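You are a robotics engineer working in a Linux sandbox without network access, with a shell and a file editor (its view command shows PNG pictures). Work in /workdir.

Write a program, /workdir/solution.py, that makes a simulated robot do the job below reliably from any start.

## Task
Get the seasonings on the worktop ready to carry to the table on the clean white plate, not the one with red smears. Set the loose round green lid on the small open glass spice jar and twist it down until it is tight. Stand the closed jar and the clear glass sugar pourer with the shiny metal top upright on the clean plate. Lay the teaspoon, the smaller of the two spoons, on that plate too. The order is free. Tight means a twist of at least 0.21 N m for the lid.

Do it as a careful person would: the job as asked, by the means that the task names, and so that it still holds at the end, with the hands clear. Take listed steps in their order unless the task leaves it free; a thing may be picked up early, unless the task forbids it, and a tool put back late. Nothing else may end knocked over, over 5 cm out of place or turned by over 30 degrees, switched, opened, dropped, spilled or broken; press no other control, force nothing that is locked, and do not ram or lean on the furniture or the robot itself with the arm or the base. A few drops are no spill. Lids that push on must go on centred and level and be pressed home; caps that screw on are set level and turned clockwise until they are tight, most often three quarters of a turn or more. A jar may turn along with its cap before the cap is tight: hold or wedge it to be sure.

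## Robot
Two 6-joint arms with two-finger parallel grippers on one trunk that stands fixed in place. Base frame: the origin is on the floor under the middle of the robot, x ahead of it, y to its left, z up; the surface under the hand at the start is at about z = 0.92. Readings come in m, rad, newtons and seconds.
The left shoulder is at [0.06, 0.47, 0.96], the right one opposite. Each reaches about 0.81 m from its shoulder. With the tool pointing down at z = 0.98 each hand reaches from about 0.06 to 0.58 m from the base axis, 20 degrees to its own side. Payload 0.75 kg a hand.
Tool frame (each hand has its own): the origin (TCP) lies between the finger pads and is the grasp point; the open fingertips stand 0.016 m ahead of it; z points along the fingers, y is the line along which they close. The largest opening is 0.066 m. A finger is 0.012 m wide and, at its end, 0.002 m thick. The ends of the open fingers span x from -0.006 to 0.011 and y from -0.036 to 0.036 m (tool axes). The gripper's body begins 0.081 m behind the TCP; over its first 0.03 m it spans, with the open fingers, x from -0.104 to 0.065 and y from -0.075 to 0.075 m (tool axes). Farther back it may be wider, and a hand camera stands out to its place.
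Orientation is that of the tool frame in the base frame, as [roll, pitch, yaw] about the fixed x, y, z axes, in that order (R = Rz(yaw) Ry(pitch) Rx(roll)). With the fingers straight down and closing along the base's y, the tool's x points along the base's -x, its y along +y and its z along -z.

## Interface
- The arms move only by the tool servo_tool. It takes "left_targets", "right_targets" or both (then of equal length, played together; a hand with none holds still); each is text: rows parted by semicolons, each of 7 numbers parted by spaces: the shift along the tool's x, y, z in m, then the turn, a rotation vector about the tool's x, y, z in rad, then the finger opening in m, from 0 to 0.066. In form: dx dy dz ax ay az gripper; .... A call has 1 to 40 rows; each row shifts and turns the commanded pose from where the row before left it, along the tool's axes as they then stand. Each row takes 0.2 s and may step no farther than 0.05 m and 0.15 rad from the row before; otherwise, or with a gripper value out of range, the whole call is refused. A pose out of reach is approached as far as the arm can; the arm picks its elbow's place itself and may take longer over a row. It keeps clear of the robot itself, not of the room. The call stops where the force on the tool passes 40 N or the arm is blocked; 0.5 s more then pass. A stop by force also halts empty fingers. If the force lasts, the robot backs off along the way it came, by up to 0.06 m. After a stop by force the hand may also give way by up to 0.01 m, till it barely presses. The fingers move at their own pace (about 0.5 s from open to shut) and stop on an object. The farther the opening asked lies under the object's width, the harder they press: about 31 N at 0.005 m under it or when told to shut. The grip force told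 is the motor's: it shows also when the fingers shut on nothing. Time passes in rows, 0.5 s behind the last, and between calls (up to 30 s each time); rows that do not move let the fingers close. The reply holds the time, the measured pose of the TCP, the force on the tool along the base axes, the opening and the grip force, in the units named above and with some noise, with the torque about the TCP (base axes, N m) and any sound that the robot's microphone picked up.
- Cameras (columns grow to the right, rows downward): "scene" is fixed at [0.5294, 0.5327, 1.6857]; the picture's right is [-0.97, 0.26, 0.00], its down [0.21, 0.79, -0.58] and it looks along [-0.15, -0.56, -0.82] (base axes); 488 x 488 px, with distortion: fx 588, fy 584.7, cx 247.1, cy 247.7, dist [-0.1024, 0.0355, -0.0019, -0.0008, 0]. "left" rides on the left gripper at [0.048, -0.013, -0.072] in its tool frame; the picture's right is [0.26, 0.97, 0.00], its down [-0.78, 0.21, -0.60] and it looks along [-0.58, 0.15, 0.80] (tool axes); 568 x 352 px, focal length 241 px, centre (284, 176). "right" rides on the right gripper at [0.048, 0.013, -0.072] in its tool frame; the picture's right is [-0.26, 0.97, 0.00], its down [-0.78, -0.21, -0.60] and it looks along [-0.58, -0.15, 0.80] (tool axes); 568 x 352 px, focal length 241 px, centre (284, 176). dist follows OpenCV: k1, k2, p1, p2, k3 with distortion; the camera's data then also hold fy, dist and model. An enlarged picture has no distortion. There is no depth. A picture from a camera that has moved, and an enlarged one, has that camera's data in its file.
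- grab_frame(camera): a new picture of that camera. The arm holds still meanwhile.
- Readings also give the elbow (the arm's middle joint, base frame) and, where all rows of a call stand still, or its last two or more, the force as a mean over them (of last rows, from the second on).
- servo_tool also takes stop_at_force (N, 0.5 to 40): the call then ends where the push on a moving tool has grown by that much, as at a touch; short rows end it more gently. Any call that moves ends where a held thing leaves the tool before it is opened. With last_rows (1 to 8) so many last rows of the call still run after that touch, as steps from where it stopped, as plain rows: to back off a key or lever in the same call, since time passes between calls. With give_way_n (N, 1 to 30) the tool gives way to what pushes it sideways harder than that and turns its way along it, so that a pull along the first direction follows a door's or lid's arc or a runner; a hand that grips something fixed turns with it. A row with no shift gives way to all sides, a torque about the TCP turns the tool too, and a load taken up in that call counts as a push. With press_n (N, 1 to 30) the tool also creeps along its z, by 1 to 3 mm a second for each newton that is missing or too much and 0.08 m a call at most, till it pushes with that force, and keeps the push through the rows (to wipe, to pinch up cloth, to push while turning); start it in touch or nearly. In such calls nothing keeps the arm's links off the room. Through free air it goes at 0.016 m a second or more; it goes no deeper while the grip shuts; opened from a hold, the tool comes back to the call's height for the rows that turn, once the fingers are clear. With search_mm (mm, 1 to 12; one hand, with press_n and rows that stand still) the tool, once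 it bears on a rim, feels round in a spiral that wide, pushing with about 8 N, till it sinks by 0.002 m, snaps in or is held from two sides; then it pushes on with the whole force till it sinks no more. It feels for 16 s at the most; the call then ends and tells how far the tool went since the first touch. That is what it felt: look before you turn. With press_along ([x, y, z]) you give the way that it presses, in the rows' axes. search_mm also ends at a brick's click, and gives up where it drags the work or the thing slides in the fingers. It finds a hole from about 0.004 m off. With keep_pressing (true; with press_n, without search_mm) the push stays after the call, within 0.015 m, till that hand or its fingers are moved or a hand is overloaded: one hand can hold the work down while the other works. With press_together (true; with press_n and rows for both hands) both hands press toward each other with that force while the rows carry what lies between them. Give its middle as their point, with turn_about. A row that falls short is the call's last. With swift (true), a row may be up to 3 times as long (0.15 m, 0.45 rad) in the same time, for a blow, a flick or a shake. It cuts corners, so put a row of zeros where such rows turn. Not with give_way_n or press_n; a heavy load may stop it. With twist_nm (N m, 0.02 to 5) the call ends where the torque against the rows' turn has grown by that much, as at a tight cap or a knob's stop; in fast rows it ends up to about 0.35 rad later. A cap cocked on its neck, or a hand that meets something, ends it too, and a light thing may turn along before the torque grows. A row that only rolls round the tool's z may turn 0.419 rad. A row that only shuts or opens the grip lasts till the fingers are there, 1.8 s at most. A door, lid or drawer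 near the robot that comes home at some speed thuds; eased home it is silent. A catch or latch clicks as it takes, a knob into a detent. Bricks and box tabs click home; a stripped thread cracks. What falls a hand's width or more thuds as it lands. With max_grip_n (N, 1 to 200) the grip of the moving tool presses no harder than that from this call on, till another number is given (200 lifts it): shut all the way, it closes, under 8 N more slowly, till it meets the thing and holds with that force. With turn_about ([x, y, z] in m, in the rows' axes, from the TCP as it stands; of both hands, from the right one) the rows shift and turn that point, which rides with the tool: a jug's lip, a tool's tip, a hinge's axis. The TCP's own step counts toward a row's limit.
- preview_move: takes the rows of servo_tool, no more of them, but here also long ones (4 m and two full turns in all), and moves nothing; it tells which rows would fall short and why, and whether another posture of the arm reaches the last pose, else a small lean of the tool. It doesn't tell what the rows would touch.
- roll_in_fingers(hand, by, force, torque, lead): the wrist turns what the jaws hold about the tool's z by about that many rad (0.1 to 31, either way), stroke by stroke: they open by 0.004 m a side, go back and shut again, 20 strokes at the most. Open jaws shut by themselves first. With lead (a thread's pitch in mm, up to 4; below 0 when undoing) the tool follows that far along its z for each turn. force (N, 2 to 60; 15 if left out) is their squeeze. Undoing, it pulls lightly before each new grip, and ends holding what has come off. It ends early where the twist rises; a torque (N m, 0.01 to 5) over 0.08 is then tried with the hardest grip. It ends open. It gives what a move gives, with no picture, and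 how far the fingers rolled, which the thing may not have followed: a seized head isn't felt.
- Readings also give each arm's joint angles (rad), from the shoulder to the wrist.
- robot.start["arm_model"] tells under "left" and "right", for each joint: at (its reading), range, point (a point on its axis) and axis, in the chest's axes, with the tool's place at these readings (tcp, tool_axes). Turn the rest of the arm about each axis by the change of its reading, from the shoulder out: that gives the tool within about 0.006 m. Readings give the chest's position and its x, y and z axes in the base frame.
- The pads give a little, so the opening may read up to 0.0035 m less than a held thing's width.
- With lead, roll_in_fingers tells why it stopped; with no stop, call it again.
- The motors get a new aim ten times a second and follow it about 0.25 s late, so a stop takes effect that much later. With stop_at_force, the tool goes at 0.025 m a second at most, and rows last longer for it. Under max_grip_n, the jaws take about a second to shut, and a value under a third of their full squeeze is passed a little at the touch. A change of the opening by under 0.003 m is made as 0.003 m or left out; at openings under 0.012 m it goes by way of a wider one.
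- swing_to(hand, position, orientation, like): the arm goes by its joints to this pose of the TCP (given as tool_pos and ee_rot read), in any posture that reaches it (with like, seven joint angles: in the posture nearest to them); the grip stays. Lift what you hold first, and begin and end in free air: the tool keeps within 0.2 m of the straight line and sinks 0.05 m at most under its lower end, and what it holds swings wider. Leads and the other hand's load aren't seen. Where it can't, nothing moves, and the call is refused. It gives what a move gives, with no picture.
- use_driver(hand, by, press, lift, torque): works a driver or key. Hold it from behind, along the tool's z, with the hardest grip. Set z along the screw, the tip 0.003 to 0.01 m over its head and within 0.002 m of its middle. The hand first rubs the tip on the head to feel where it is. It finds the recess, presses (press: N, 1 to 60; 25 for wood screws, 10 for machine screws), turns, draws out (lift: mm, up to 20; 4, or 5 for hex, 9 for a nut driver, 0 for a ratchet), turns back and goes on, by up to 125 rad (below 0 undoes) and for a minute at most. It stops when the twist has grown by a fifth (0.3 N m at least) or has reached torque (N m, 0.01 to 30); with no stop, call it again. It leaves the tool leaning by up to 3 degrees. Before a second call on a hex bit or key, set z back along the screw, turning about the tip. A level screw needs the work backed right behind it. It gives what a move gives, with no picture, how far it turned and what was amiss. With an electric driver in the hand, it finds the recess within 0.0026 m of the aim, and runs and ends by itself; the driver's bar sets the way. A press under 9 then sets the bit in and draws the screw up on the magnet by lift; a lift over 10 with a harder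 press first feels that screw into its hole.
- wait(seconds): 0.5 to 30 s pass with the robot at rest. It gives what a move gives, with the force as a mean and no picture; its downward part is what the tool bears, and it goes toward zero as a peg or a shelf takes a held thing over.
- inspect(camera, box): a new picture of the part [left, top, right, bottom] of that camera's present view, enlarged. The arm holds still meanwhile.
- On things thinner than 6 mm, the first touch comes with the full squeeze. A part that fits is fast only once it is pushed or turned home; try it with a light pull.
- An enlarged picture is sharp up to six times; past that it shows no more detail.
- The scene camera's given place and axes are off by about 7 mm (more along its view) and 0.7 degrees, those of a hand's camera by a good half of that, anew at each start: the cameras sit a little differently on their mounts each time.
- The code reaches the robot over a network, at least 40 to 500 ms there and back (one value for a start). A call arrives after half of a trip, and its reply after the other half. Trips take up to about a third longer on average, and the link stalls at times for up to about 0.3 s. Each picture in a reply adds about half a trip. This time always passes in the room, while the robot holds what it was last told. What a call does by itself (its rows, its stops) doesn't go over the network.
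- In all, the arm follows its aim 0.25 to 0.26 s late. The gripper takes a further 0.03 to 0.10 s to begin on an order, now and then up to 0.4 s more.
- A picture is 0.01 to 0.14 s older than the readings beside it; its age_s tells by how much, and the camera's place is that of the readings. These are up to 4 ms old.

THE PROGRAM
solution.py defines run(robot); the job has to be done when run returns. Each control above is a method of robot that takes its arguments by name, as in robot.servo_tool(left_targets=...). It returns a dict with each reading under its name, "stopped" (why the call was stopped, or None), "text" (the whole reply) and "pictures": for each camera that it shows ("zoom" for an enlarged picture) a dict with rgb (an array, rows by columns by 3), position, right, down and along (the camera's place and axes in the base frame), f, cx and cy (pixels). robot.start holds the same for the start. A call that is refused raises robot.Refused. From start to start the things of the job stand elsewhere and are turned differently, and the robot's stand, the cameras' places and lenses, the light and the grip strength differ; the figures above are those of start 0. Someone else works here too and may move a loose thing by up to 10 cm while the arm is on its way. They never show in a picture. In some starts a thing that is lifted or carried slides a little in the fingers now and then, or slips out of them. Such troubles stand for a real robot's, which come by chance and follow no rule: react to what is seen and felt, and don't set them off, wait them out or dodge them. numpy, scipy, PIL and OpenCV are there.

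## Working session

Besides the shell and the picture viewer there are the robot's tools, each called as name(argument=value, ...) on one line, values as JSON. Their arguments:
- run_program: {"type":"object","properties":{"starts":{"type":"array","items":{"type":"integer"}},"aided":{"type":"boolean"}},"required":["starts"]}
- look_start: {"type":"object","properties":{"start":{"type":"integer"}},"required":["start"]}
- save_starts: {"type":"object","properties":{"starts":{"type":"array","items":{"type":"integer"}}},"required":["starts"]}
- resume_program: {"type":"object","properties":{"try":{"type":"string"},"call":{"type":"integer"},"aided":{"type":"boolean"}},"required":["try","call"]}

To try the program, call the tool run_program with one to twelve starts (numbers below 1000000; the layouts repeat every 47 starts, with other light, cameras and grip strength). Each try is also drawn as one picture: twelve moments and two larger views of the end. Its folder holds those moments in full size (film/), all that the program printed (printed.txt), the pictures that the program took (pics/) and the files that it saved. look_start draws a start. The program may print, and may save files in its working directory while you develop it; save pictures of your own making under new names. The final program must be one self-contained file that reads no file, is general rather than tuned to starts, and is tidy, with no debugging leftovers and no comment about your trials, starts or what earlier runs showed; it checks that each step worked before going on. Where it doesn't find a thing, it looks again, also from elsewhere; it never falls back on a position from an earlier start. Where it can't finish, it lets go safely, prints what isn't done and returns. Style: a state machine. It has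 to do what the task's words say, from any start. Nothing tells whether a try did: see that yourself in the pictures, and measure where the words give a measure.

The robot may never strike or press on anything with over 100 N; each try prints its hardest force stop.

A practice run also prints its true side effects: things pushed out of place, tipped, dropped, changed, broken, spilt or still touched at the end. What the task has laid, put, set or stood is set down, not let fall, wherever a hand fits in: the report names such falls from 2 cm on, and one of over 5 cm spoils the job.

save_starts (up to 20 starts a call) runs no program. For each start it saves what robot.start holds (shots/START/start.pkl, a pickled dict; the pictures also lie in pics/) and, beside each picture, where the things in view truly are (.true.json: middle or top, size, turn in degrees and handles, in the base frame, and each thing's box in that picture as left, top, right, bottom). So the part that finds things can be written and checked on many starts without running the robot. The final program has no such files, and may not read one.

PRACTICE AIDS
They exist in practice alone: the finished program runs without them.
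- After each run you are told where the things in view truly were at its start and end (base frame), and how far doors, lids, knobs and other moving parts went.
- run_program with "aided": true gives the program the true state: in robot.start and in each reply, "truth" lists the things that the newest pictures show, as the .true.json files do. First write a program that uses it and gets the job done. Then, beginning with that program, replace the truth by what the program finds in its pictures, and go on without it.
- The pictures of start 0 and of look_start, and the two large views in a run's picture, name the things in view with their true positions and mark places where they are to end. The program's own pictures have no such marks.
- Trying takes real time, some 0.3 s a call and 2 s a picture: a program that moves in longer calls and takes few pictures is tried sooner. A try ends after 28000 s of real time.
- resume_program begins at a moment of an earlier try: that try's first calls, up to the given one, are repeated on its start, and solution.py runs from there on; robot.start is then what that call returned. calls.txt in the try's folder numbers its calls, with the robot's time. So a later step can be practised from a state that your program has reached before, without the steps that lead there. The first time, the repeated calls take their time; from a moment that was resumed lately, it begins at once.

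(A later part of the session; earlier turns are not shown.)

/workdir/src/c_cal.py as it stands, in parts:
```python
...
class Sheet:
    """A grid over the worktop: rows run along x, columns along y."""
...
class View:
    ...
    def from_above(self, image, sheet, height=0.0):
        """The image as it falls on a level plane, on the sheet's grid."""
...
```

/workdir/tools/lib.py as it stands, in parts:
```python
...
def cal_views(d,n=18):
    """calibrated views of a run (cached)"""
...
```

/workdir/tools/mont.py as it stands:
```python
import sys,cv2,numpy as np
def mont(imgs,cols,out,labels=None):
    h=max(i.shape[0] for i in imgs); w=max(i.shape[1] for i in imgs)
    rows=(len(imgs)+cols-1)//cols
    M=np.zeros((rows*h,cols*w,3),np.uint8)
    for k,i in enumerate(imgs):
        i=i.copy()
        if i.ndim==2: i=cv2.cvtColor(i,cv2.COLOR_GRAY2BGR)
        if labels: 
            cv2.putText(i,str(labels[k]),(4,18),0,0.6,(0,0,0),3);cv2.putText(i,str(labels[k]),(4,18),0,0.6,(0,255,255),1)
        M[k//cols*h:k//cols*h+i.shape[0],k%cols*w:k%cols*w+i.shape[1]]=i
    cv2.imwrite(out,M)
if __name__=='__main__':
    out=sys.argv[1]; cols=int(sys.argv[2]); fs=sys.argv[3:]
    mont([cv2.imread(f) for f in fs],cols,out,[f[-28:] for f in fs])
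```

```bash
cd /workdir
cat > /tmp/t13.py <<'E'
exec(open('/workdir/tools/lib.py').read())
ims=[]
S=Sheet(0.002,y=(-0.5,0.5))
for d in ['runs/007_start1','runs/007_start29','runs/006_start7']:
    arms,V,L=cal_views(d)
    if '006' in d: V=V[:10]+V[19:29]
    C=np.array([v.from_above(v.clear,S) for v in V])>0.9; W=np.array([v.from_above(v.colours['wood'],S) for v in V])*C
    mean=W.sum(0)/(C.sum(0)+1e-3); second=np.sort(W,0)[-2]
    ims.append(np.dstack([mean*255]*3).astype(np.uint8)); ims.append(np.dstack([second*255]*3).astype(np.uint8))
    Wh=np.array([v.from_above(v.colours['wood']*v.clear,S,0.04) for v in V]); ims.append(np.dstack([np.sort(Wh,0)[-1]*255]*3).astype(np.uint8))
    print((mean[:,75:425].mean(1)[25:100:2]*10).astype(int))
mont(ims,3,'view/a.png')
E
python3 /tmp/t13.py
```

```text
[1 1 1 1 1 1 5 8 9 9 9 8 8 8 8 8 8 7 7 7 7 7 7 7 7 7 7 7 7 7 7 6 6 6 6 6 6 6]
[1 1 1 2 3 3 3 4 4 3 4 4 4 3 3 3 3 6 8 9 9 9 9 9 8 8 8 8 8 7 7 7 7 7 6 6 6 6]
[0 1 1 1 2 3 4 4 5 6 6 6 5 5 5 5 5 5 5 5 5 4 4 4 4 4 4 3 5 5 7 8 8 8 8 8 8 7]
```

View /workdir/view/a.png

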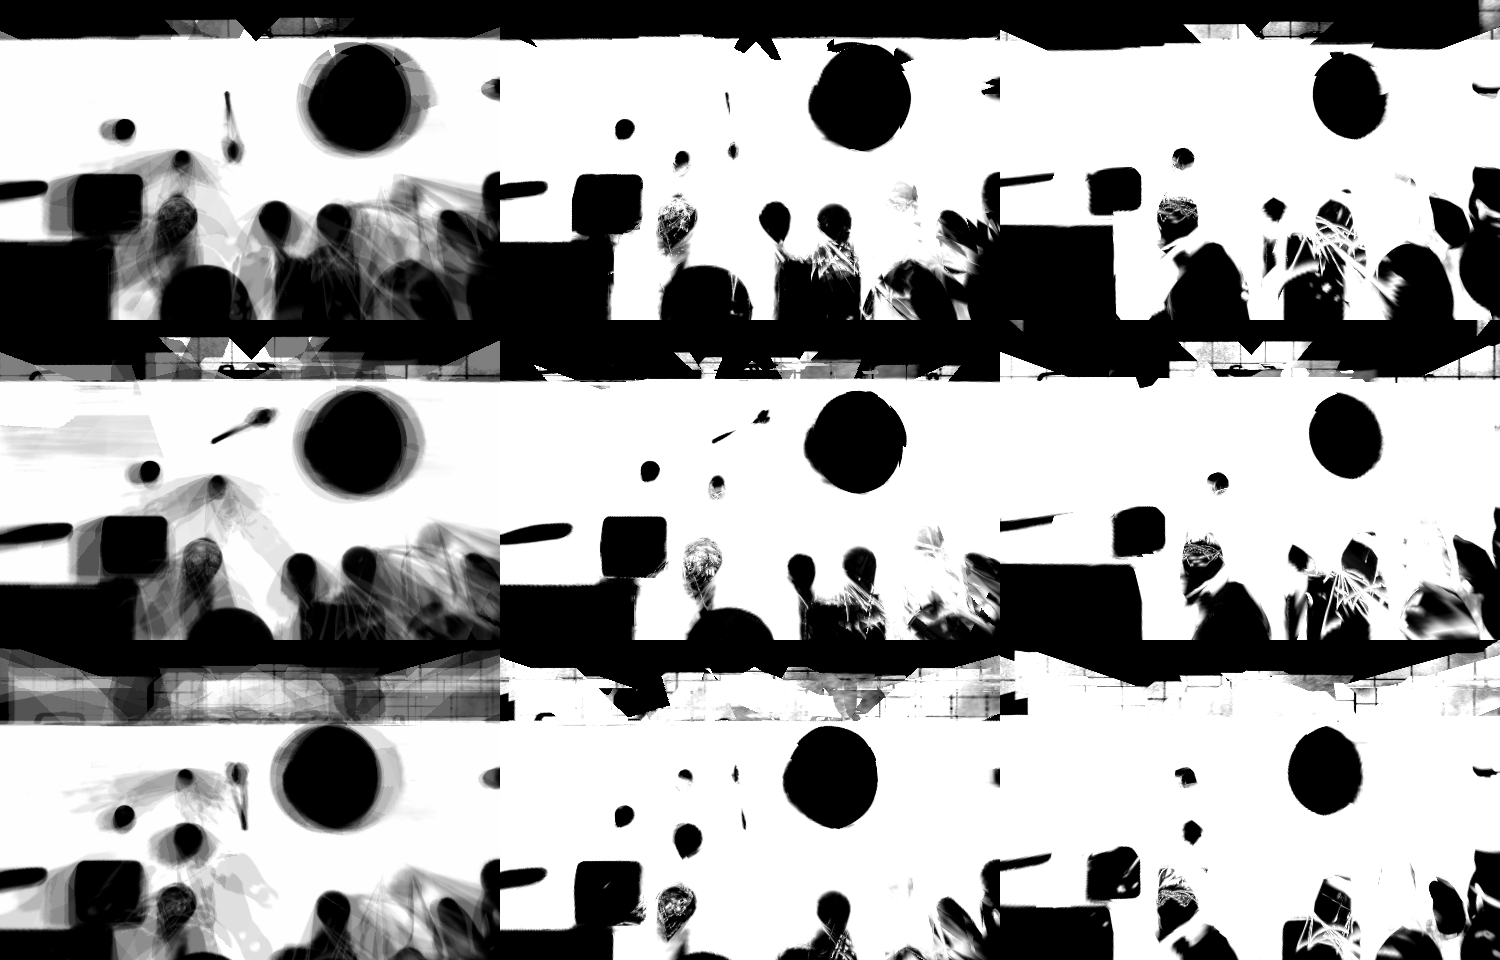

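```bash
cd /workdir && ls -la . src exp tools runs
```

```text
.:
total 68
drwxr-xr-x 10 agent agent  4096 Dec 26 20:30 .
drwxr-xr-x 22 root  root   4096 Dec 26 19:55 ..
drwxr-xr-x  2 agent agent  4096 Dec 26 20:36 exp
drwxr-xr-x  2 agent agent  4096 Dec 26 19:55 pics
drwxr-xr-x 13 agent agent  4096 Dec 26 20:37 runs
drwxr-xr-x 42 agent agent  4096 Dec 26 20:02 shots
-rw-r--r--  1 agent agent 24294 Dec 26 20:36 solution.py
drwxr-xr-x  2 agent agent  4096 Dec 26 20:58 src
drwxr-xr-x  3 agent agent  4096 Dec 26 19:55 start0
drwxr-xr-x  2 agent agent  4096 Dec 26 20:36 tools
drwxr-xr-x  2 agent agent  4096 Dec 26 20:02 view

exp:
total 40
drwxr-xr-x  2 agent agent 4096 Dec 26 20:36 .
drwxr-xr-x 10 agent agent 4096 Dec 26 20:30 ..
-rw-r--r--  1 agent agent 2283 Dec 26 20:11 common.py
-rw-r--r--  1 agent agent 1195 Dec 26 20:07 e2.py
-rw-r--r--  1 agent agent 2035 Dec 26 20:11 e3.py
-rw-r--r--  1 agent agent 1081 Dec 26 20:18 e4.py
-rw-r--r--  1 agent agent  910 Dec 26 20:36 e5.py
-rw-r--r--  1 agent agent 1933 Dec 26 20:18 kin2.py
-rw-r--r--  1 agent agent 1057 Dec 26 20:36 rec.py
-rw-r--r--  1 agent agent  958 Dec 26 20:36 sv.py

runs:
total 52
drwxr-xr-x 13 agent agent 4096 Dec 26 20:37 .
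drwxr-xr-x 10 agent agent 4096 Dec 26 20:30 ..
drwxr-xr-x  4 agent agent 4096 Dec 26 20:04 003_start0
drwxr-xr-x  4 agent agent 4096 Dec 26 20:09 004_start0
drwxr-xr-x  4 agent agent 4096 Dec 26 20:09 004_start14
drwxr-xr-x  4 agent agent 4096 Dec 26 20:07 004_start15
drwxr-xr-x  4 agent agent 4096 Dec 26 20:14 005_start14
drwxr-xr-x  4 agent agent 4096 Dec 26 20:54 006_start0
drwxr-xr-x  4 agent agent 4096 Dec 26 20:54 006_start23
drwxr-xr-x  4 agent agent 4096 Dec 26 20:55 006_start28
drwxr-xr-x  4 agent agent 4096 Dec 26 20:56 006_start7
drwxr-xr-x  4 agent agent 4096 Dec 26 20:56 007_start1
drwxr-xr-x  4 agent agent 4096 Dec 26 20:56 007_start29

src:
total 48
drwxr-xr-x  2 agent agent  4096 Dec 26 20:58 .
drwxr-xr-x 10 agent agent  4096 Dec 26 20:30 ..
-rw-r--r--  1 agent agent  3313 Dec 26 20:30 a_kin.py
-rw-r--r--  1 agent agent  8342 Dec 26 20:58 b_arm.py
-rw-r--r--  1 agent agent 12358 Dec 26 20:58 c_cal.py
-rw-r--r--  1 agent agent  6032 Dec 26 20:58 d_find.py

tools:
total 44
drwxr-xr-x  2 agent agent 4096 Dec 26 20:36 .
drwxr-xr-x 10 agent agent 4096 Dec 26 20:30 ..
-rw-r--r--  1 agent agent 3280 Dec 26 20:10 align.py
-rw-r--r--  1 agent agent 3983 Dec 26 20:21 ba.py
-rw-r--r--  1 agent agent  379 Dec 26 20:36 build.py
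-rw-r--r--  1 agent agent 2156 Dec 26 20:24 fit.py
-rw-r--r--  1 agent agent 1293 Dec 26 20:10 geo.py
-rw-r--r--  1 agent agent 1172 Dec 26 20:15 kin.py
-rw-r--r--  1 agent agent 2965 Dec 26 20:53 lib.py
-rw-r--r--  1 agent agent  712 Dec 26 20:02 mont.py
-rw-r--r--  1 agent agent  974 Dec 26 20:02 stats_.py
```

```bash
cd /workdir && cat src/a_kin.py src/b_arm.py
```

```text
"""Puts the teaspoon, the sugar pourer and the closed spice jar on the clean plate.

The arms calibrate themselves on the grain of the worktop, find the things by their shapes
and colours in the hand cameras, and work through the job as a state machine (class Job).
Lengths are in m, angles in rad; poses are 4 x 4 matrices in the base frame.
"""
import itertools

import cv2
import numpy as np
from scipy import ndimage
from scipy.spatial.transform import Rotation

TABLE = 0.92
OPEN = 0.066
SHOULDER = {"left": np.array([0.06, 0.47, 0.96]), "right": np.array([0.06, -0.47, 0.96])}
UPPER_ARM, FOREARM, HAND, ELBOW_SET = 0.30594, 0.3, 0.1997, 0.1974
JOINT_LOW = np.array([-2.5, -1.7, 0.33, -2.0, -1.7, -2.93])
JOINT_HIGH = np.array([2.5, 1.25, 2.9, 2.0, 2.12, 2.93])
UP = np.array([0.0, 0.0, 1.0])


# ---------------------------------------------------------------- geometry

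def rot_y(a):
    c, s = np.cos(a), np.sin(a)
    return np.array([[c, 0, s], [0, 1, 0], [-s, 0, c]])


def rot_z(a):
    c, s = np.cos(a), np.sin(a)
    return np.array([[c, -s, 0], [s, c, 0], [0, 0, 1]])


def rot(vector):
    return cv2.Rodrigues(np.asarray(vector, float))[0]


def rotvec(matrix):
    return Rotation.from_matrix(matrix).as_rotvec()


def pose(position=(0, 0, 0), axes=np.eye(3)):
    out = np.eye(4)
    out[:3, :3], out[:3, 3] = axes, position
    return out


def apply(frame, points):
    return np.asarray(points) @ frame[:3, :3].T + frame[:3, 3]


def shifted(frame, shift):
    return pose(frame[:3, 3] + shift, frame[:3, :3])


def difference(a, b):
    """Shift and turn that lead from pose b to pose a, in base axes."""
    return np.r_[a[:3, 3] - b[:3, 3], rotvec(a[:3, :3] @ b[:3, :3].T)]


def wrap(angle):
    return (angle + np.pi) % (2 * np.pi) - np.pi


def heading(angle):
    return np.array([np.cos(angle), np.sin(angle), 0.0])


def tool_axes(azimuth, pitch, roll=0.0):
    """Fingers straight down at pitch 0, level toward the azimuth at pitch pi / 2."""
    return rot_z(azimuth) @ rot_y(np.pi - pitch) @ rot_z(roll)


def forward(side, q):
    waist = rot_z(q[0])
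    fore = waist @ rot_y(q[1] + q[2])
    axes = fore @ rot_z(q[3]) @ rot_y(q[4]) @ rot_z(q[5])
    upper = waist @ rot_y(q[1] + ELBOW_SET)
    return pose(SHOULDER[side] + UPPER_ARM * upper[:, 2] + FOREARM * fore[:, 2] + HAND * axes[:, 2], axes)


def inverse(side, frame):
    """Joint angles for a tool pose, with the forearm rolled least; None if it is too far."""
    wrist = frame[:3, 3] - HAND * frame[:3, 2] - SHOULDER[side]
    cosine = (wrist @ wrist - UPPER_ARM ** 2 - FOREARM ** 2) / (2 * UPPER_ARM * FOREARM)
    if abs(cosine) > 1:
        return None
    bend = np.arccos(cosine)
    waist = np.arctan2(wrist[1], wrist[0])
    upper = (np.arctan2(np.hypot(*wrist[:2]), wrist[2])
             - np.arctan2(FOREARM * np.sin(bend), UPPER_ARM + FOREARM * cosine))
    m = (rot_z(waist) @ rot_y(upper + bend)).T @ frame[:3, :3]
    s = 1 if m[0, 2] >= 0 else -1
    return np.array([waist, upper - ELBOW_SET, bend + ELBOW_SET, np.arctan2(s * m[1, 2], s * m[0, 2]),
                     s * np.arccos(np.clip(m[2, 2], -1, 1)), np.arctan2(s * m[2, 1], -s * m[2, 0])])


def jacobian(function, x):
    base = function(x)
    return np.array([difference(function(x + 1e-5 * e), base) / 1e-5 for e in np.eye(len(x))]).T


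# ---------------------------------------------------------------- arms

# What calibration finds for an arm: joint offsets, shift and turn of the camera on its mount,
# shift of the fingers on the wrist, shift and tilt of the arm's foot.
ERROR_SPREAD = np.array([0.012] * 3 + [0.045] * 3 + [0.004] * 3 + [0.005] * 3 + [0.001] * 3
                        + [0.004, 0.004, 0.002, 0.003, 0.003])
# How far a joint's command runs ahead of it when it turns forward and backward: a part from
# friction alone (rad) and a part that grows with the weight it bears (rad per N m).
LAG_FORWARD = np.array([[0.002, 0.006, 0.006, 0, 0.001, 0], [0, -0.0019, -0.0008, 0, -0.007, 0]])
LAG_BACKWARD = np.array([[-0.002, -0.016, 0.0, 0, -0.007, 0], [0, -0.0042, -0.0022, 0, -0.009, 0]])
LEAST_TURN = np.array([0.001, 0.004, 0.001, 0, 0.001, 0])


class Arm:
    """One arm, steered in true poses: it allows for its own errors and for the friction in its joints."""

    def __init__(self, robot, side):
        self.robot, self.side = robot, side
        self.errors = np.zeros(len(ERROR_SPREAD))
        self.grip, self.load = OPEN, 0.0
        self.wood = [0.44, -0.04, 5.0]
        self.note(robot.start)
        self.aim = self.joints

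    def note(self, reply):
        self.reply = reply
        self.width = reply[self.side + "_gripper_width"]
        q = np.delete(reply[self.side + "_joint angles"], 2) * ([-1, 1, 1, -1, 1, -1] if self.side == "left" else 1)
        slopes = jacobian(lambda x: forward(self.side, x), q)[:3]
        self.joints = q + np.linalg.pinv(slopes) @ (reply[self.side + "_tool_pos"] - forward(self.side, q)[:3, 3])

    def foot(self, errors):
        tilt = rot([errors[18], errors[19], 0])
        return pose(errors[15:18] + SHOULDER[self.side] - tilt @ SHOULDER[self.side], tilt)

    def tool_at(self, joints, errors=None):
        errors = self.errors if errors is None else errors
        return self.foot(errors) @ forward(self.side, joints + errors[:6]) @ pose(errors[12:15])

    @property
    def tool(self):
        return self.tool_at(self.joints)

    def azimuth(self, point):
        return np.arctan2(*(point[:2] - SHOULDER[self.side][:2])[::-1])

    def solve(self, target, margin=0.0):
        """The joint readings at which the tool truly has this pose, or None if it is out of reach."""
        frame = np.linalg.inv(self.foot(self.errors)) @ target @ pose(-self.errors[12:15])
        q = inverse(self.side, frame)
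        if q is not None and abs(q[4]) < 0.35:
            # The wrist is nearly straight: keep the hand in the arm's plane, or the forearm would flip.
            turn = wrap(self.azimuth(frame[:3, 3]) - np.arctan2(frame[1, 2], frame[0, 2]))
            q = inverse(self.side, pose(frame[:3, 3], rot_z(turn) @ frame[:3, :3])) if abs(turn) < 0.06 else None
        if q is None:
            return None
        q = q - self.errors[:6]
        return q if np.all(q > JOINT_LOW + margin) and np.all(q < JOINT_HIGH - margin) else None

    def lag(self, q, ways):
        """How far the commands must run ahead before the joints follow, each going its way."""
        arms = np.sin([q[1] + ELBOW_SET, q[1] + q[2], q[1] + q[2] + q[4]])
        shares = arms * (np.array([6.4, 3.8, 0.7]) + 9.8 * self.load * np.array([UPPER_ARM, FOREARM, HAND]))
        torque = np.array([0, shares.sum(), shares[1:].sum(), 0, shares[2], 0])
        return np.where(ways > 0, LAG_FORWARD[0] + LAG_FORWARD[1] * torque, LAG_BACKWARD[0] + LAG_BACKWARD[1] * torque)

    def send(self, aims, **options):
        """Plays joint commands as rows of servo_tool; tells whether all of them ran."""
        rows, frame = [], forward(self.side, self.aim)
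        for a, b in zip([self.aim] + aims, aims):
            step = difference(forward(self.side, b), forward(self.side, a))
            parts = int(max(np.linalg.norm(step[:3]) / 0.046, np.linalg.norm(step[3:]) / 0.142)) + 1
            for k in range(1, parts + 1):
                target = forward(self.side, a + (b - a) * k / parts)
                row = np.linalg.inv(frame) @ target
                rows.append(" ".join(f"{v:.6f}" for v in (*row[:3, 3], *rotvec(row[:3, :3]), self.grip)))
                frame = target
        self.aim = aims[-1]
        for k in range(0, len(rows), 40):
            self.note(self.robot.servo_tool(**{self.side + "_targets": "; ".join(rows[k:k + 40])}, **options))
            if self.reply["stopped"] or "out of reach" in self.reply["text"]:
                self.aim = self.joints
                return False
        return True

    def follow(self, path, **options):
        """Leads the joints along a path of readings, each commanded ahead by its lag."""
        lead, turned, aims = self.aim - self.joints, self.joints, []
        for q in path:
            moving = abs(q - turned) >= LEAST_TURN
            ways = np.sign(q - turned)
            lead = np.where(moving, self.lag(q, ways), lead)
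            turned = np.where(moving, q, turned)
            aims.append(turned + lead)
        return self.send(aims, **options)

    def swing(self, target):
        """Goes to a pose joint by joint, for long ways high over the things."""
        start, end = self.joints, self.solve(target)
        step = difference(target, self.tool)
        count = max(np.linalg.norm(step[:3]) / 0.028, np.linalg.norm(step[3:]) / 0.1, abs(end - start).max() / 0.1)
        return self.follow([start + s * (end - start) for s in ease(count)])

    def glide(self, targets, pace=0.012, **options):
        """Goes through poses in straight lines, by `pace` a row."""
        corners = [self.tool] + list(targets)
        steps = [difference(b, a) for a, b in zip(corners, corners[1:])]
        marks = np.cumsum([0] + [max(np.linalg.norm(s[:3]), 0.15 * np.linalg.norm(s[3:]), 1e-6) for s in steps])
        path = []
        for s in ease(marks[-1] / pace):
            k = min(np.searchsorted(marks, s * marks[-1]), len(steps)) - 1
            part = steps[k] * (s * marks[-1] - marks[k]) / (marks[k + 1] - marks[k])
            path.append(self.solve(pose(corners[k][:3, 3] + part[:3], rot(part[3:]) @ corners[k][:3, :3]), -0.05))
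        return self.follow([q for q in path if q is not None], **options)

    def settle(self, target, within=0.0013, tries=5):
        """Corrects what friction has left over; the sticky shoulder is moved only if it must be."""
        weights = np.array([1 / 0.0003] * 3 + [1 / 0.005] * 3)
        for _ in range(tries):
            miss = difference(target, self.tool)
            if np.linalg.norm(miss[:3]) < within and np.linalg.norm(miss[3:]) < 12 * within:
                break
            slopes = jacobian(self.tool_at, self.joints) * weights[:, None]
            for shoulder in (1 / 0.01, 1e5):
                damping = np.diag([10, shoulder, 10, 50, 10, 10]) ** 2
                change = np.linalg.solve(slopes.T @ slopes + damping, slopes.T @ (miss * weights))
                if abs(change[1]) > 0.004:
                    break
            ways = np.sign(change)
            slack = np.maximum(ways * (self.joints + self.lag(self.joints, ways) - self.aim) - LEAST_TURN / 2, 0)
            aim = self.aim + np.where(abs(change) >= LEAST_TURN, change + ways * slack * (LEAST_TURN > 0), 0)
            if not self.send([aim, aim]):
                break
        return np.linalg.norm(difference(target, self.tool)[:3])

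    def anchor(self):
        """Ties the command to the arm's present place, after calls that leave it unknown."""
        here = forward(self.side, self.joints)
        self.note(self.robot.swing_to(hand=self.side, position=here[:3, 3].tolist(),
                                      orientation=Rotation.from_matrix(here[:3, :3]).as_euler("xyz").tolist(),
                                      like=list(self.reply[self.side + "_joint angles"])))
        self.aim = inverse(self.side, here)

    def set_grip(self, opening, **options):
        self.grip = float(np.clip(opening, 0, OPEN))
        self.send([self.aim] * 2, **options)

    def look(self):
        return View(self, self.robot.grab_frame(camera=self.side)["pictures"][self.side])


def ease(count):
    """Shares of a way that start and end gently, about `count` steps' worth."""
    t = np.linspace(0, 1, int(1.3 * count) + 3)[1:]
    return t - 0.8 * np.sin(2 * np.pi * t) / (2 * np.pi)
```

```bash
cd /workdir && cat src/c_cal.py src/d_find.py
```

```text
# ---------------------------------------------------------------- pictures

def blur(image, sigma):
    return cv2.GaussianBlur(image, (0, 0), sigma)


def sample(image, uv):
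    """Bilinear values of an image at an array of pixel places; 0 outside."""
    flat = np.asarray(uv, np.float32).reshape(-1, 2)
    padded = np.zeros((-(-len(flat) // 1024) * 1024, 2), np.float32)
    padded[:len(flat)] = flat
    values = cv2.remap(image, padded.reshape(-1, 1024, 2), None, cv2.INTER_LINEAR)
    return values.reshape((-1,) + image.shape[2:])[:len(flat)].reshape(uv.shape[:-1] + image.shape[2:])


class Sheet:
    """A grid over the worktop: rows run along x, columns along y."""

    def __init__(self, step, x=(0.18, 0.82), y=(-0.56, 0.56)):
        self.step, self.origin = step, np.array([x[0], y[0]])
        self.shape = (round((x[1] - x[0]) / step), round((y[1] - y[0]) / step))

    def place(self, cells, height=0.0):
        xy = self.origin + self.step * np.asarray(cells, float)
        return np.concatenate([xy, np.full(xy.shape[:-1] + (1,), TABLE + height)], -1)

    def points(self, height=0.0):
        return self.place(np.moveaxis(np.indices(self.shape), 0, -1), height)

    def cells(self, points):
        return (np.asarray(points)[..., :2] - self.origin) / self.step


def ramp(x, zero, one):
    return np.clip((x - zero) / (one - zero), 0, 1)


FINGER_HULL = np.array([[0.01, 0, 0.016], [-0.001, 0, 0.016], [0.01, 0.002, 0.016], [0.029, 0, -0.042],
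                        [0.029, 0.015, -0.042], [0.024, 0.035, -0.046], [-0.016, 0, -0.065], [-0.012, 0.06, -0.055]])


class View:
    """A hand camera's picture, the place from which it was truly taken, and what its colours suggest."""

    def __init__(self, arm, picture):
        self.arm, self.joints, self.width, self.rgb = arm, arm.joints, arm.width, np.asarray(picture["rgb"])
        self.lens = np.array([[picture["f"], 0, picture["cx"]],
                              [0, picture.get("fy", picture["f"]), picture["cy"]], [0, 0, 1]])
        if picture.get("dist") is not None:
            self.rgb = cv2.undistort(self.rgb, self.lens, np.array(picture["dist"]))
        u, _, vt = np.linalg.svd(np.array([picture["right"], picture["down"], picture["along"]]).T)
        self.mount = np.linalg.inv(forward(arm.side, self.joints)) @ pose(picture["position"], u @ vt)
        self.slack = np.zeros(6)
        self.update()
        self.read_colours()

    def in_tool(self, errors):
        return pose(self.mount[:3, 3] + errors[6:9], rot(errors[9:12]) @ self.mount[:3, :3])

    def model(self, errors):
        return self.arm.tool_at(self.joints, errors) @ self.in_tool(errors)

    def update(self):
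        frame = self.model(self.arm.errors)
        self.eye, self.axes = frame[:3, 3] + self.slack[:3], rot(self.slack[3:]) @ frame[:3, :3]
        self.clear = np.ones(self.rgb.shape[:2], np.float32)
        for side in (-1, 1):
            self.hide(apply(self.arm.tool_at(self.joints), (FINGER_HULL + [0, self.width / 2, 0]) * [1, side, 1]))

    def hide(self, points):
        """Leaves out the part of the picture that a body with these corners covers."""
        hull = cv2.convexHull(self.project(points).astype(np.int32))
        cv2.fillConvexPoly(self.clear, hull, 0)
        cv2.polylines(self.clear, [hull], True, 0, 7)

    def project(self, points):
        q = (np.asarray(points) - self.eye) @ (self.axes @ self.lens.T)
        return np.where(q[..., 2:] > 0.005, q[..., :2] / np.maximum(q[..., 2:], 0.005), -1000.0)

    def from_above(self, image, sheet, height=0.0):
        """The image as it falls on a level plane, on the sheet's grid."""
        plane = np.array([[0, sheet.step, sheet.origin[0]], [sheet.step, 0, sheet.origin[1]],
                          [0, 0, TABLE + height]])
        plane[:, 2] -= self.eye
        ahead = (np.arange(sheet.shape[0])[:, None] * (self.axes[:, 2] @ plane[:, 1])
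                 + np.arange(sheet.shape[1]) * (self.axes[:, 2] @ plane[:, 0]) > -self.axes[:, 2] @ plane[:, 2])
        return ahead * cv2.warpPerspective(image, self.lens @ self.axes.T @ plane, sheet.shape[::-1],
                                           flags=cv2.INTER_LINEAR | cv2.WARP_INVERSE_MAP)

    def read_colours(self):
        """Rates each pixel from 0 to 1 for the colours of the job, with the wood as the colour standard."""
        red, light, blue = np.moveaxis(np.log(blur(self.rgb.astype(np.float32), 0.8) + 4), 2, 0)
        warm, green = red - blue, light - 0.67 * red - 0.33 * blue
        wood = (warm > 0.22) & (warm < 0.8) & (abs(green + 0.03) < 0.1) & (light > 4.3) & (self.clear > 0)
        if wood.mean() > 0.03:
            self.arm.wood = [float(np.median(x[wood])) for x in (warm, green, light)]
        warm, green, light = warm / self.arm.wood[0], green - self.arm.wood[1], light - self.arm.wood[2]
        plain = ramp(abs(green - 0.01), 0.15, 0.07)
        pale = plain * ramp(warm, 0.85, 0.25) * ramp(warm, -0.7, -0.4)
        white = pale * ramp(cv2.morphologyEx(light, cv2.MORPH_OPEN, np.ones((7, 7))), 0.1, 0.35)
        olive = ramp(green, 0.07, 0.19) * ramp(green, 0.48, 0.38) * ramp(warm, 0.2, 0.5) * ramp(warm, 2.0, 1.5)
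        self.colours = {
            "wood": plain * ramp(warm, 0.5, 0.75) * ramp(warm, 1.9, 1.5) * ramp(light, -0.9, -0.6),
            "white": white, "pale": pale, "grey": pale - white, "olive": olive,
            "jar": np.minimum(olive + pale * ramp(light, -0.15, 0.1), 1),
            "green": ramp(green, 0.12, 0.5) * ramp(warm, -0.9, -0.6) * ramp(warm, 0.9, 0.6)}


# ---------------------------------------------------------------- self-calibration

GRAIN = Sheet(0.001)
SLACK_SPREAD = np.array([0.0002] * 3 + [0.0006] * 3)
FINGER_OUTLINE = np.array([[0.0164, -0.004], [0.0098, 0.016], [-0.0008, 0.016], [-0.004, -0.004]])


def grain(view, fine, coarse):
    """The wood's grain between two scales (mm) as seen from above, and where it shows."""
    shown = view.from_above(view.colours["wood"] * view.clear, GRAIN) > 0.5
    near = np.zeros(GRAIN.shape, np.uint8)
    drop = view.eye[2] - TABLE
    cv2.circle(near, GRAIN.cells(view.eye).astype(int)[::-1].tolist(), int(min(2.5 * drop, 0.5) / GRAIN.step), 1, -1)
    mask = cv2.erode(near & shown, np.ones((7, 7), np.uint8)).astype(np.float32)
    grey = np.log(view.from_above(view.rgb[..., 1:].sum(2).astype(np.float32), GRAIN) + 10) * mask
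    band = blur(grey, fine) / (blur(mask, fine) + 1e-4) - blur(grey, coarse) / (blur(mask, coarse) + 1e-4)
    band *= mask
    size = (6 * coarse + 1,) * 2
    return band / np.sqrt(cv2.blur(band * band, size) / (cv2.blur(mask, size) + 1e-4) + 1e-5), mask


def match_grain(first, second, reach, half=24):
    """Cells of one grain picture, their places in another, and how well those are fixed along y."""
    (a, mask_a), (b, mask_b) = first, second
    shared = cv2.blur(mask_a * mask_b, (2 * half, 2 * half))
    ri, rj = half + reach[0], half + reach[1]
    found = []
    for i, j in np.argwhere(shared[ri:-ri:28, rj:-rj:28] > 0.6) * 28 + (ri, rj):
        r = cv2.matchTemplate(b[i - ri:i + ri, j - rj:j + rj], a[i - half:i + half, j - half:j + half],
                              cv2.TM_CCOEFF_NORMED)
        m, n = np.unravel_index(r.argmax(), r.shape)
        if r[m, n] < 0.55 or m in (0, len(r) - 1):
            continue
        bend_x = 2 * r[m, n] - r[m - 1, n] - r[m + 1, n] + 1e-9
        bend_y, dn = 0.0, 0.0
        if 2 <= n < r.shape[1] - 2:
            bend_y = (2 * r[m, n] - r[m, n - 2] - r[m, n + 2]) / 4 + 1e-9
            dn = (r[m, n + 2] - r[m, n - 2]) / (8 * bend_y)
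        dm = (r[m + 1, n] - r[m - 1, n]) / (2 * bend_x)
        found.append((i, j, i + m + dm - reach[0], j + n + dn - reach[1], min(bend_y / bend_x, 1) ** 0.5))
    return np.array(found).reshape(-1, 5)


def hit_table(view, rays):
    """Where rays of a camera meet the worktop, and how that changes with the camera's pose."""
    d = rays @ view.axes.T
    d *= (TABLE - view.eye[2]) / d[:, 2:]
    by_shift = np.eye(3)[:2] - (d[:, :2] / d[:, 2:])[:, :, None] * UP
    return (view.eye + d)[:, :2], np.concatenate([by_shift, np.cross(d[:, None], by_shift)], 2)


def finger_pixels(view, mount, corners, opening):
    """Pixels of points (tool x, z) on the inner faces of the two fingers."""
    points = np.array([[[x, s * opening / 2, z] for x, z in corners] for s in (-1, 1)])
    q = (points - mount[..., None, None, :3, 3]) @ (mount[..., None, :3, :3] @ view.lens.T)
    return q[..., :2] / q[..., 2:]


def find_fingertips(views):
    """Pixels of the open fingertips, which stand still in a hand's pictures while all else moves."""
    view = views[0]
    light = np.mean([np.minimum(v.rgb.max(2), 130) for v in views], 0).astype(np.float32)
    light = blur(light, 0.8)
    best = view.mount
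    for step, gap in ((0.0016, 3.0), (0.0005, 1.5), (0.00015, 1.2)):
        mounts = np.array([shifted(best, step * np.array(s)) for s in itertools.product(range(-7, 8), repeat=3)])
        corners = finger_pixels(view, mounts, FINGER_OUTLINE, OPEN)
        edges = np.diff(corners, axis=2)
        normals = edges[..., ::-1] * np.array([[[1, -1]], [[-1, 1]]]) / np.linalg.norm(edges, axis=-1, keepdims=True)
        along = corners[:, :, :-1] + edges * np.linspace(0.1, 0.9, 9).reshape(-1, 1, 1, 1, 1)
        contrast = sample(light, along + gap * normals) - sample(light, along - gap * normals)
        best = mounts[contrast.sum((0, 2, 3)).argmax()]
    return finger_pixels(view, best, FINGER_OUTLINE[1:3], OPEN).mean(1)


def adjust(views, pairs, tips, noise):
    """One robust least-squares step on the arms' joint and camera errors; gives the share of good matches."""
    arms = list(tips)
    size = len(ERROR_SPREAD)
    own = {arm: slice(size * k, size * (k + 1)) for k, arm in enumerate(arms)}
    start = size * len(arms)
    state = np.concatenate([arm.errors for arm in arms] + [view.slack for view in views])
    weight = np.concatenate([ERROR_SPREAD] * len(arms) + [SLACK_SPREAD] * len(views)) ** -2
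    normal, gradient = np.diag(weight), -weight * state
    chains = np.zeros((len(views), 6, len(state)))
    for i, view in enumerate(views):
        chains[i, :, own[view.arm]] = jacobian(view.model, view.arm.errors)
        chains[i, :, start + 6 * i:start + 6 * i + 6] = np.eye(6)
    good = []
    for (i, j), (rays_i, rays_j, firm) in pairs.items():
        (a, by_i), (b, by_j) = hit_table(views[i], rays_i), hit_table(views[j], rays_j)
        w = np.c_[np.ones(len(firm)), firm] / noise
        good += list(abs(a - b)[:, 0] < 3 * noise)
        w /= np.sqrt(1 + ((a - b) * w) ** 2)
        rows = (by_i * w[..., None]).reshape(-1, 6) @ chains[i] - (by_j * w[..., None]).reshape(-1, 6) @ chains[j]
        normal += rows.T @ rows
        gradient -= rows.T @ ((a - b) * w).ravel()
    for arm in arms:
        view = next(v for v in views if v.arm is arm)
        miss = np.array([(finger_pixels(view, view.in_tool(arm.errors + e), FINGER_OUTLINE[1:3], OPEN).mean(1)
                          - tips[arm]).ravel() for e in np.r_[np.zeros((1, size)), 1e-5 * np.eye(size)]]) / 0.7
        rows = (miss[1:] - miss[0]).T / 1e-5
        normal[own[arm], own[arm]] += rows.T @ rows
        gradient[own[arm]] -= rows.T @ miss[0]
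    state += np.linalg.solve(normal, gradient)
    for arm in arms:
        arm.errors = state[own[arm]]
    for view, slack in zip(views, state[start:].reshape(-1, 6)):
        view.slack = slack
        view.update()
    return np.mean(good) if good else 0.0


def calibrate(views, tips):
    """Finds the errors of joints and camera mounts that make the wood's grain agree in all views."""
    share = 0.0
    for scales, reach, noise in (((2, 8), (26, 26), 0.004), ((2, 8), (12, 18), 0.0015),
                                 ((1, 4), (4, 10), 0.0005), ((1, 4), (3, 8), 0.0003)):
        layers = [grain(view, *scales) for view in views]
        pairs = {}
        for i, j in itertools.combinations(range(len(views)), 2):
            found = match_grain(layers[i], layers[j], reach)
            if len(found) > 3:
                pairs[i, j] = ((GRAIN.place(found[:, :2]) - views[i].eye) @ views[i].axes,
                               (GRAIN.place(found[:, 2:4]) - views[j].eye) @ views[j].axes, found[:, 4])
        for _ in range(5):
            share = adjust(views, pairs, tips, noise)
    return share


# ---------------------------------------------------------------- finding the things

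# Round things as parts: colour, radius, lowest and highest point, weight in the score.
ROUND_PARTS = {
    "plate": [("white", 0.1, 0.02, 0.02, 1.0)],
    "lid": [("green", 0.0193, 0.0, 0.018, 1.0)],
    "jar": [("jar", 0.0205, 0.002, 0.073, 0.5), ("olive", 0.0195, 0.057, 0.073, 0.7)],
    "pourer": [("grey", 0.031, 0.003, 0.032, 0.8), ("pale", 0.028, 0.092, 0.102, 0.3)],
}
# The teaspoon from the end of its handle to the tip of its bowl: place along it, half width, height.
SPOON = np.array([[-0.065, 0.0045, 0.002], [-0.053, 0.0045, 0.0025], [-0.04, 0.004, 0.004], [-0.027, 0.0037, 0.006],
                  [-0.014, 0.0032, 0.009], [-0.001, 0.0026, 0.0115], [0.012, 0.002, 0.013], [0.028, 0.008, 0.01],
                  [0.037, 0.013, 0.009], [0.047, 0.0145, 0.009], [0.057, 0.013, 0.009], [0.066, 0.008, 0.009]])
# A colour that each thing shows, whichever way it is seen, at a height over its middle.
CUES = {"plate": ("white", 0.01), "lid": ("green", 0.009), "jar": ("olive", 0.062), "pourer": ("grey", 0.018),
        "spoon": ("grey", 0.009)}
SURE = {"plate": 0.4, "lid": 0.4, "jar": 0.3, "pourer": 0.3, "spoon": 0.25}
SEARCH = Sheet(0.004, y=(-0.5, 0.5))


def round_outline(radius, low, high, places, eye, gap):
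    """Points just inside and just outside the outline of upright cylinders, as an eye sees them."""
    offset = eye[:2] - places[:, :2]
    limit = np.arccos(np.minimum(radius / np.linalg.norm(offset, axis=1, keepdims=True), 1))
    count, levels = (15, 0) if high == low else (7, 2 if high - low < radius else 4)
    arc = np.linspace(-0.9, 0.9, count)
    angles = np.c_[arc * limit, np.pi + arc * (np.pi - limit), np.tile([-1, 1], levels) * limit]
    angles += np.arctan2(offset[:, 1:], offset[:, :1])
    heights = np.r_[[low] * count, [high] * count, np.repeat(np.linspace(low, high, levels + 2)[1:-1], 2)]
    lift = np.r_[[-0.6] * count, [0.6] * count, [0] * 2 * levels] * (high > low)
    return [np.stack([places[:, :1] + (radius + g) * np.cos(angles), places[:, 1:2] + (radius + g) * np.sin(angles),
                      np.broadcast_to(heights + g * lift, angles.shape)], -1) for g in (-gap, gap)]


def spoon_outline(places, gap):
    sides = []
    for g in (-gap, gap):
        half = np.maximum(SPOON[:, 1] + g, 0)
        along = np.r_[SPOON[:, 0], SPOON[:, 0], -0.069 - g, -0.069 - g, 0.07 + g, 0.07 + g]
        across = np.r_[half, -half, 0.001, -0.001, 0.001, -0.001]
        heights = np.r_[SPOON[:, 2], SPOON[:, 2], 0.002, 0.002, 0.009, 0.009]
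        c, s = np.cos(places[:, 2:]), np.sin(places[:, 2:])
        sides.append(np.stack([places[:, :1] + c * along - s * across, places[:, 1:2] + s * along + c * across,
                               np.broadcast_to(heights, (len(places), len(heights)))], -1))
    return sides


def match(name, places, views, gap, floor=0.0):
    """How well a thing's outline fits the pictures at each place (x, y, turn), and how much of it they show."""
    total, seen = np.zeros(len(places)), np.zeros(len(places))
    for view in views:
        if name == "spoon":
            parts = [("grey", 1.0, spoon_outline(places, gap))]
        else:
            parts = [(colour, weight, round_outline(radius, low, high, places, view.eye, gap))
                     for colour, radius, low, high, weight in ROUND_PARTS[name]]
        near = np.minimum(0.25 / np.linalg.norm(view.eye - np.c_[places[:, :2], [TABLE] * len(places)], axis=1), 1) ** 2
        for colour, weight, outline in parts:
            inner, outer = (view.project(points + (TABLE + floor) * UP) for points in outline)
            shown = sample(view.clear, inner) * sample(view.clear, outer)
            step = sample(view.colours[colour], inner) - sample(view.colours[colour], outer)
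            total += near * weight * (shown * step).mean(1)
            seen += near * weight * shown.mean(1)
    return total / (seen + 0.1), seen


def refine(name, place, views, floor=0.0):
    turns = (-1, 0, 1) if name == "spoon" else (0,)
    moves = np.array(list(itertools.product((-1, 0, 1), (-1, 0, 1), turns))) * [1, 1, 20]
    for step, gap in ((0.003, 0.005), (0.0015, 0.003), (0.0007, 0.002), (0.0003, 0.0015)):
        for _ in range(5):
            best = moves[match(name, place + step * moves, views, gap, floor)[0].argmax()]
            place = place + step * best
            if not best.any():
                break
    return place


def find(name, views, near=None, within=0.0, floor=0.0):
    """The place (x, y, turn) where the pictures show a thing best, and its score."""
    colour, height = CUES[name]
    seen = sum(v.from_above(v.clear, SEARCH, floor + height) for v in views)
    cue = sum(v.from_above(v.colours[colour] * v.clear, SEARCH, floor + height) for v in views) / (seen + 0.2)
    if name == "plate":
        cue = cv2.blur(cue * np.minimum(seen, 1), (31, 31)) / (cv2.blur(np.minimum(seen, 1), (31, 31)) + 0.1)
    places = SEARCH.place(np.argwhere(cue > 0.4)) * [1, 1, 0]
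    if name == "spoon":
        # The cue marks the bowl; try the handle all round it.
        bowls = (cv2.blur(cue, (3, 3)) > 0.4) & (cv2.blur(cue, (15, 15)) < 0.4)
        turns = np.arange(0, 2 * np.pi, 0.09)
        places = (SEARCH.place(np.argwhere(bowls))[:, None] * [1, 1, 0]
                  + np.c_[-0.047 * np.cos(turns), -0.047 * np.sin(turns), turns]).reshape(-1, 3)
    if near is not None:
        places = places[np.linalg.norm(places[:, :2] - near[:2], axis=1) < within]
    found = []
    scores = match(name, places, views, 0.006, floor)[0] if len(places) else np.zeros(0)
    while len(found) < 3 and len(places):
        place = refine(name, places[scores.argmax()], views, floor)
        found.append((match(name, place[None], views, 0.004, floor)[0][0], place))
        others = np.linalg.norm(places[:, :2] - places[scores.argmax(), :2], axis=1) > 0.025
        places, scores = places[others], scores[others]
    found.sort(key=lambda f: -f[0])
    return found
```

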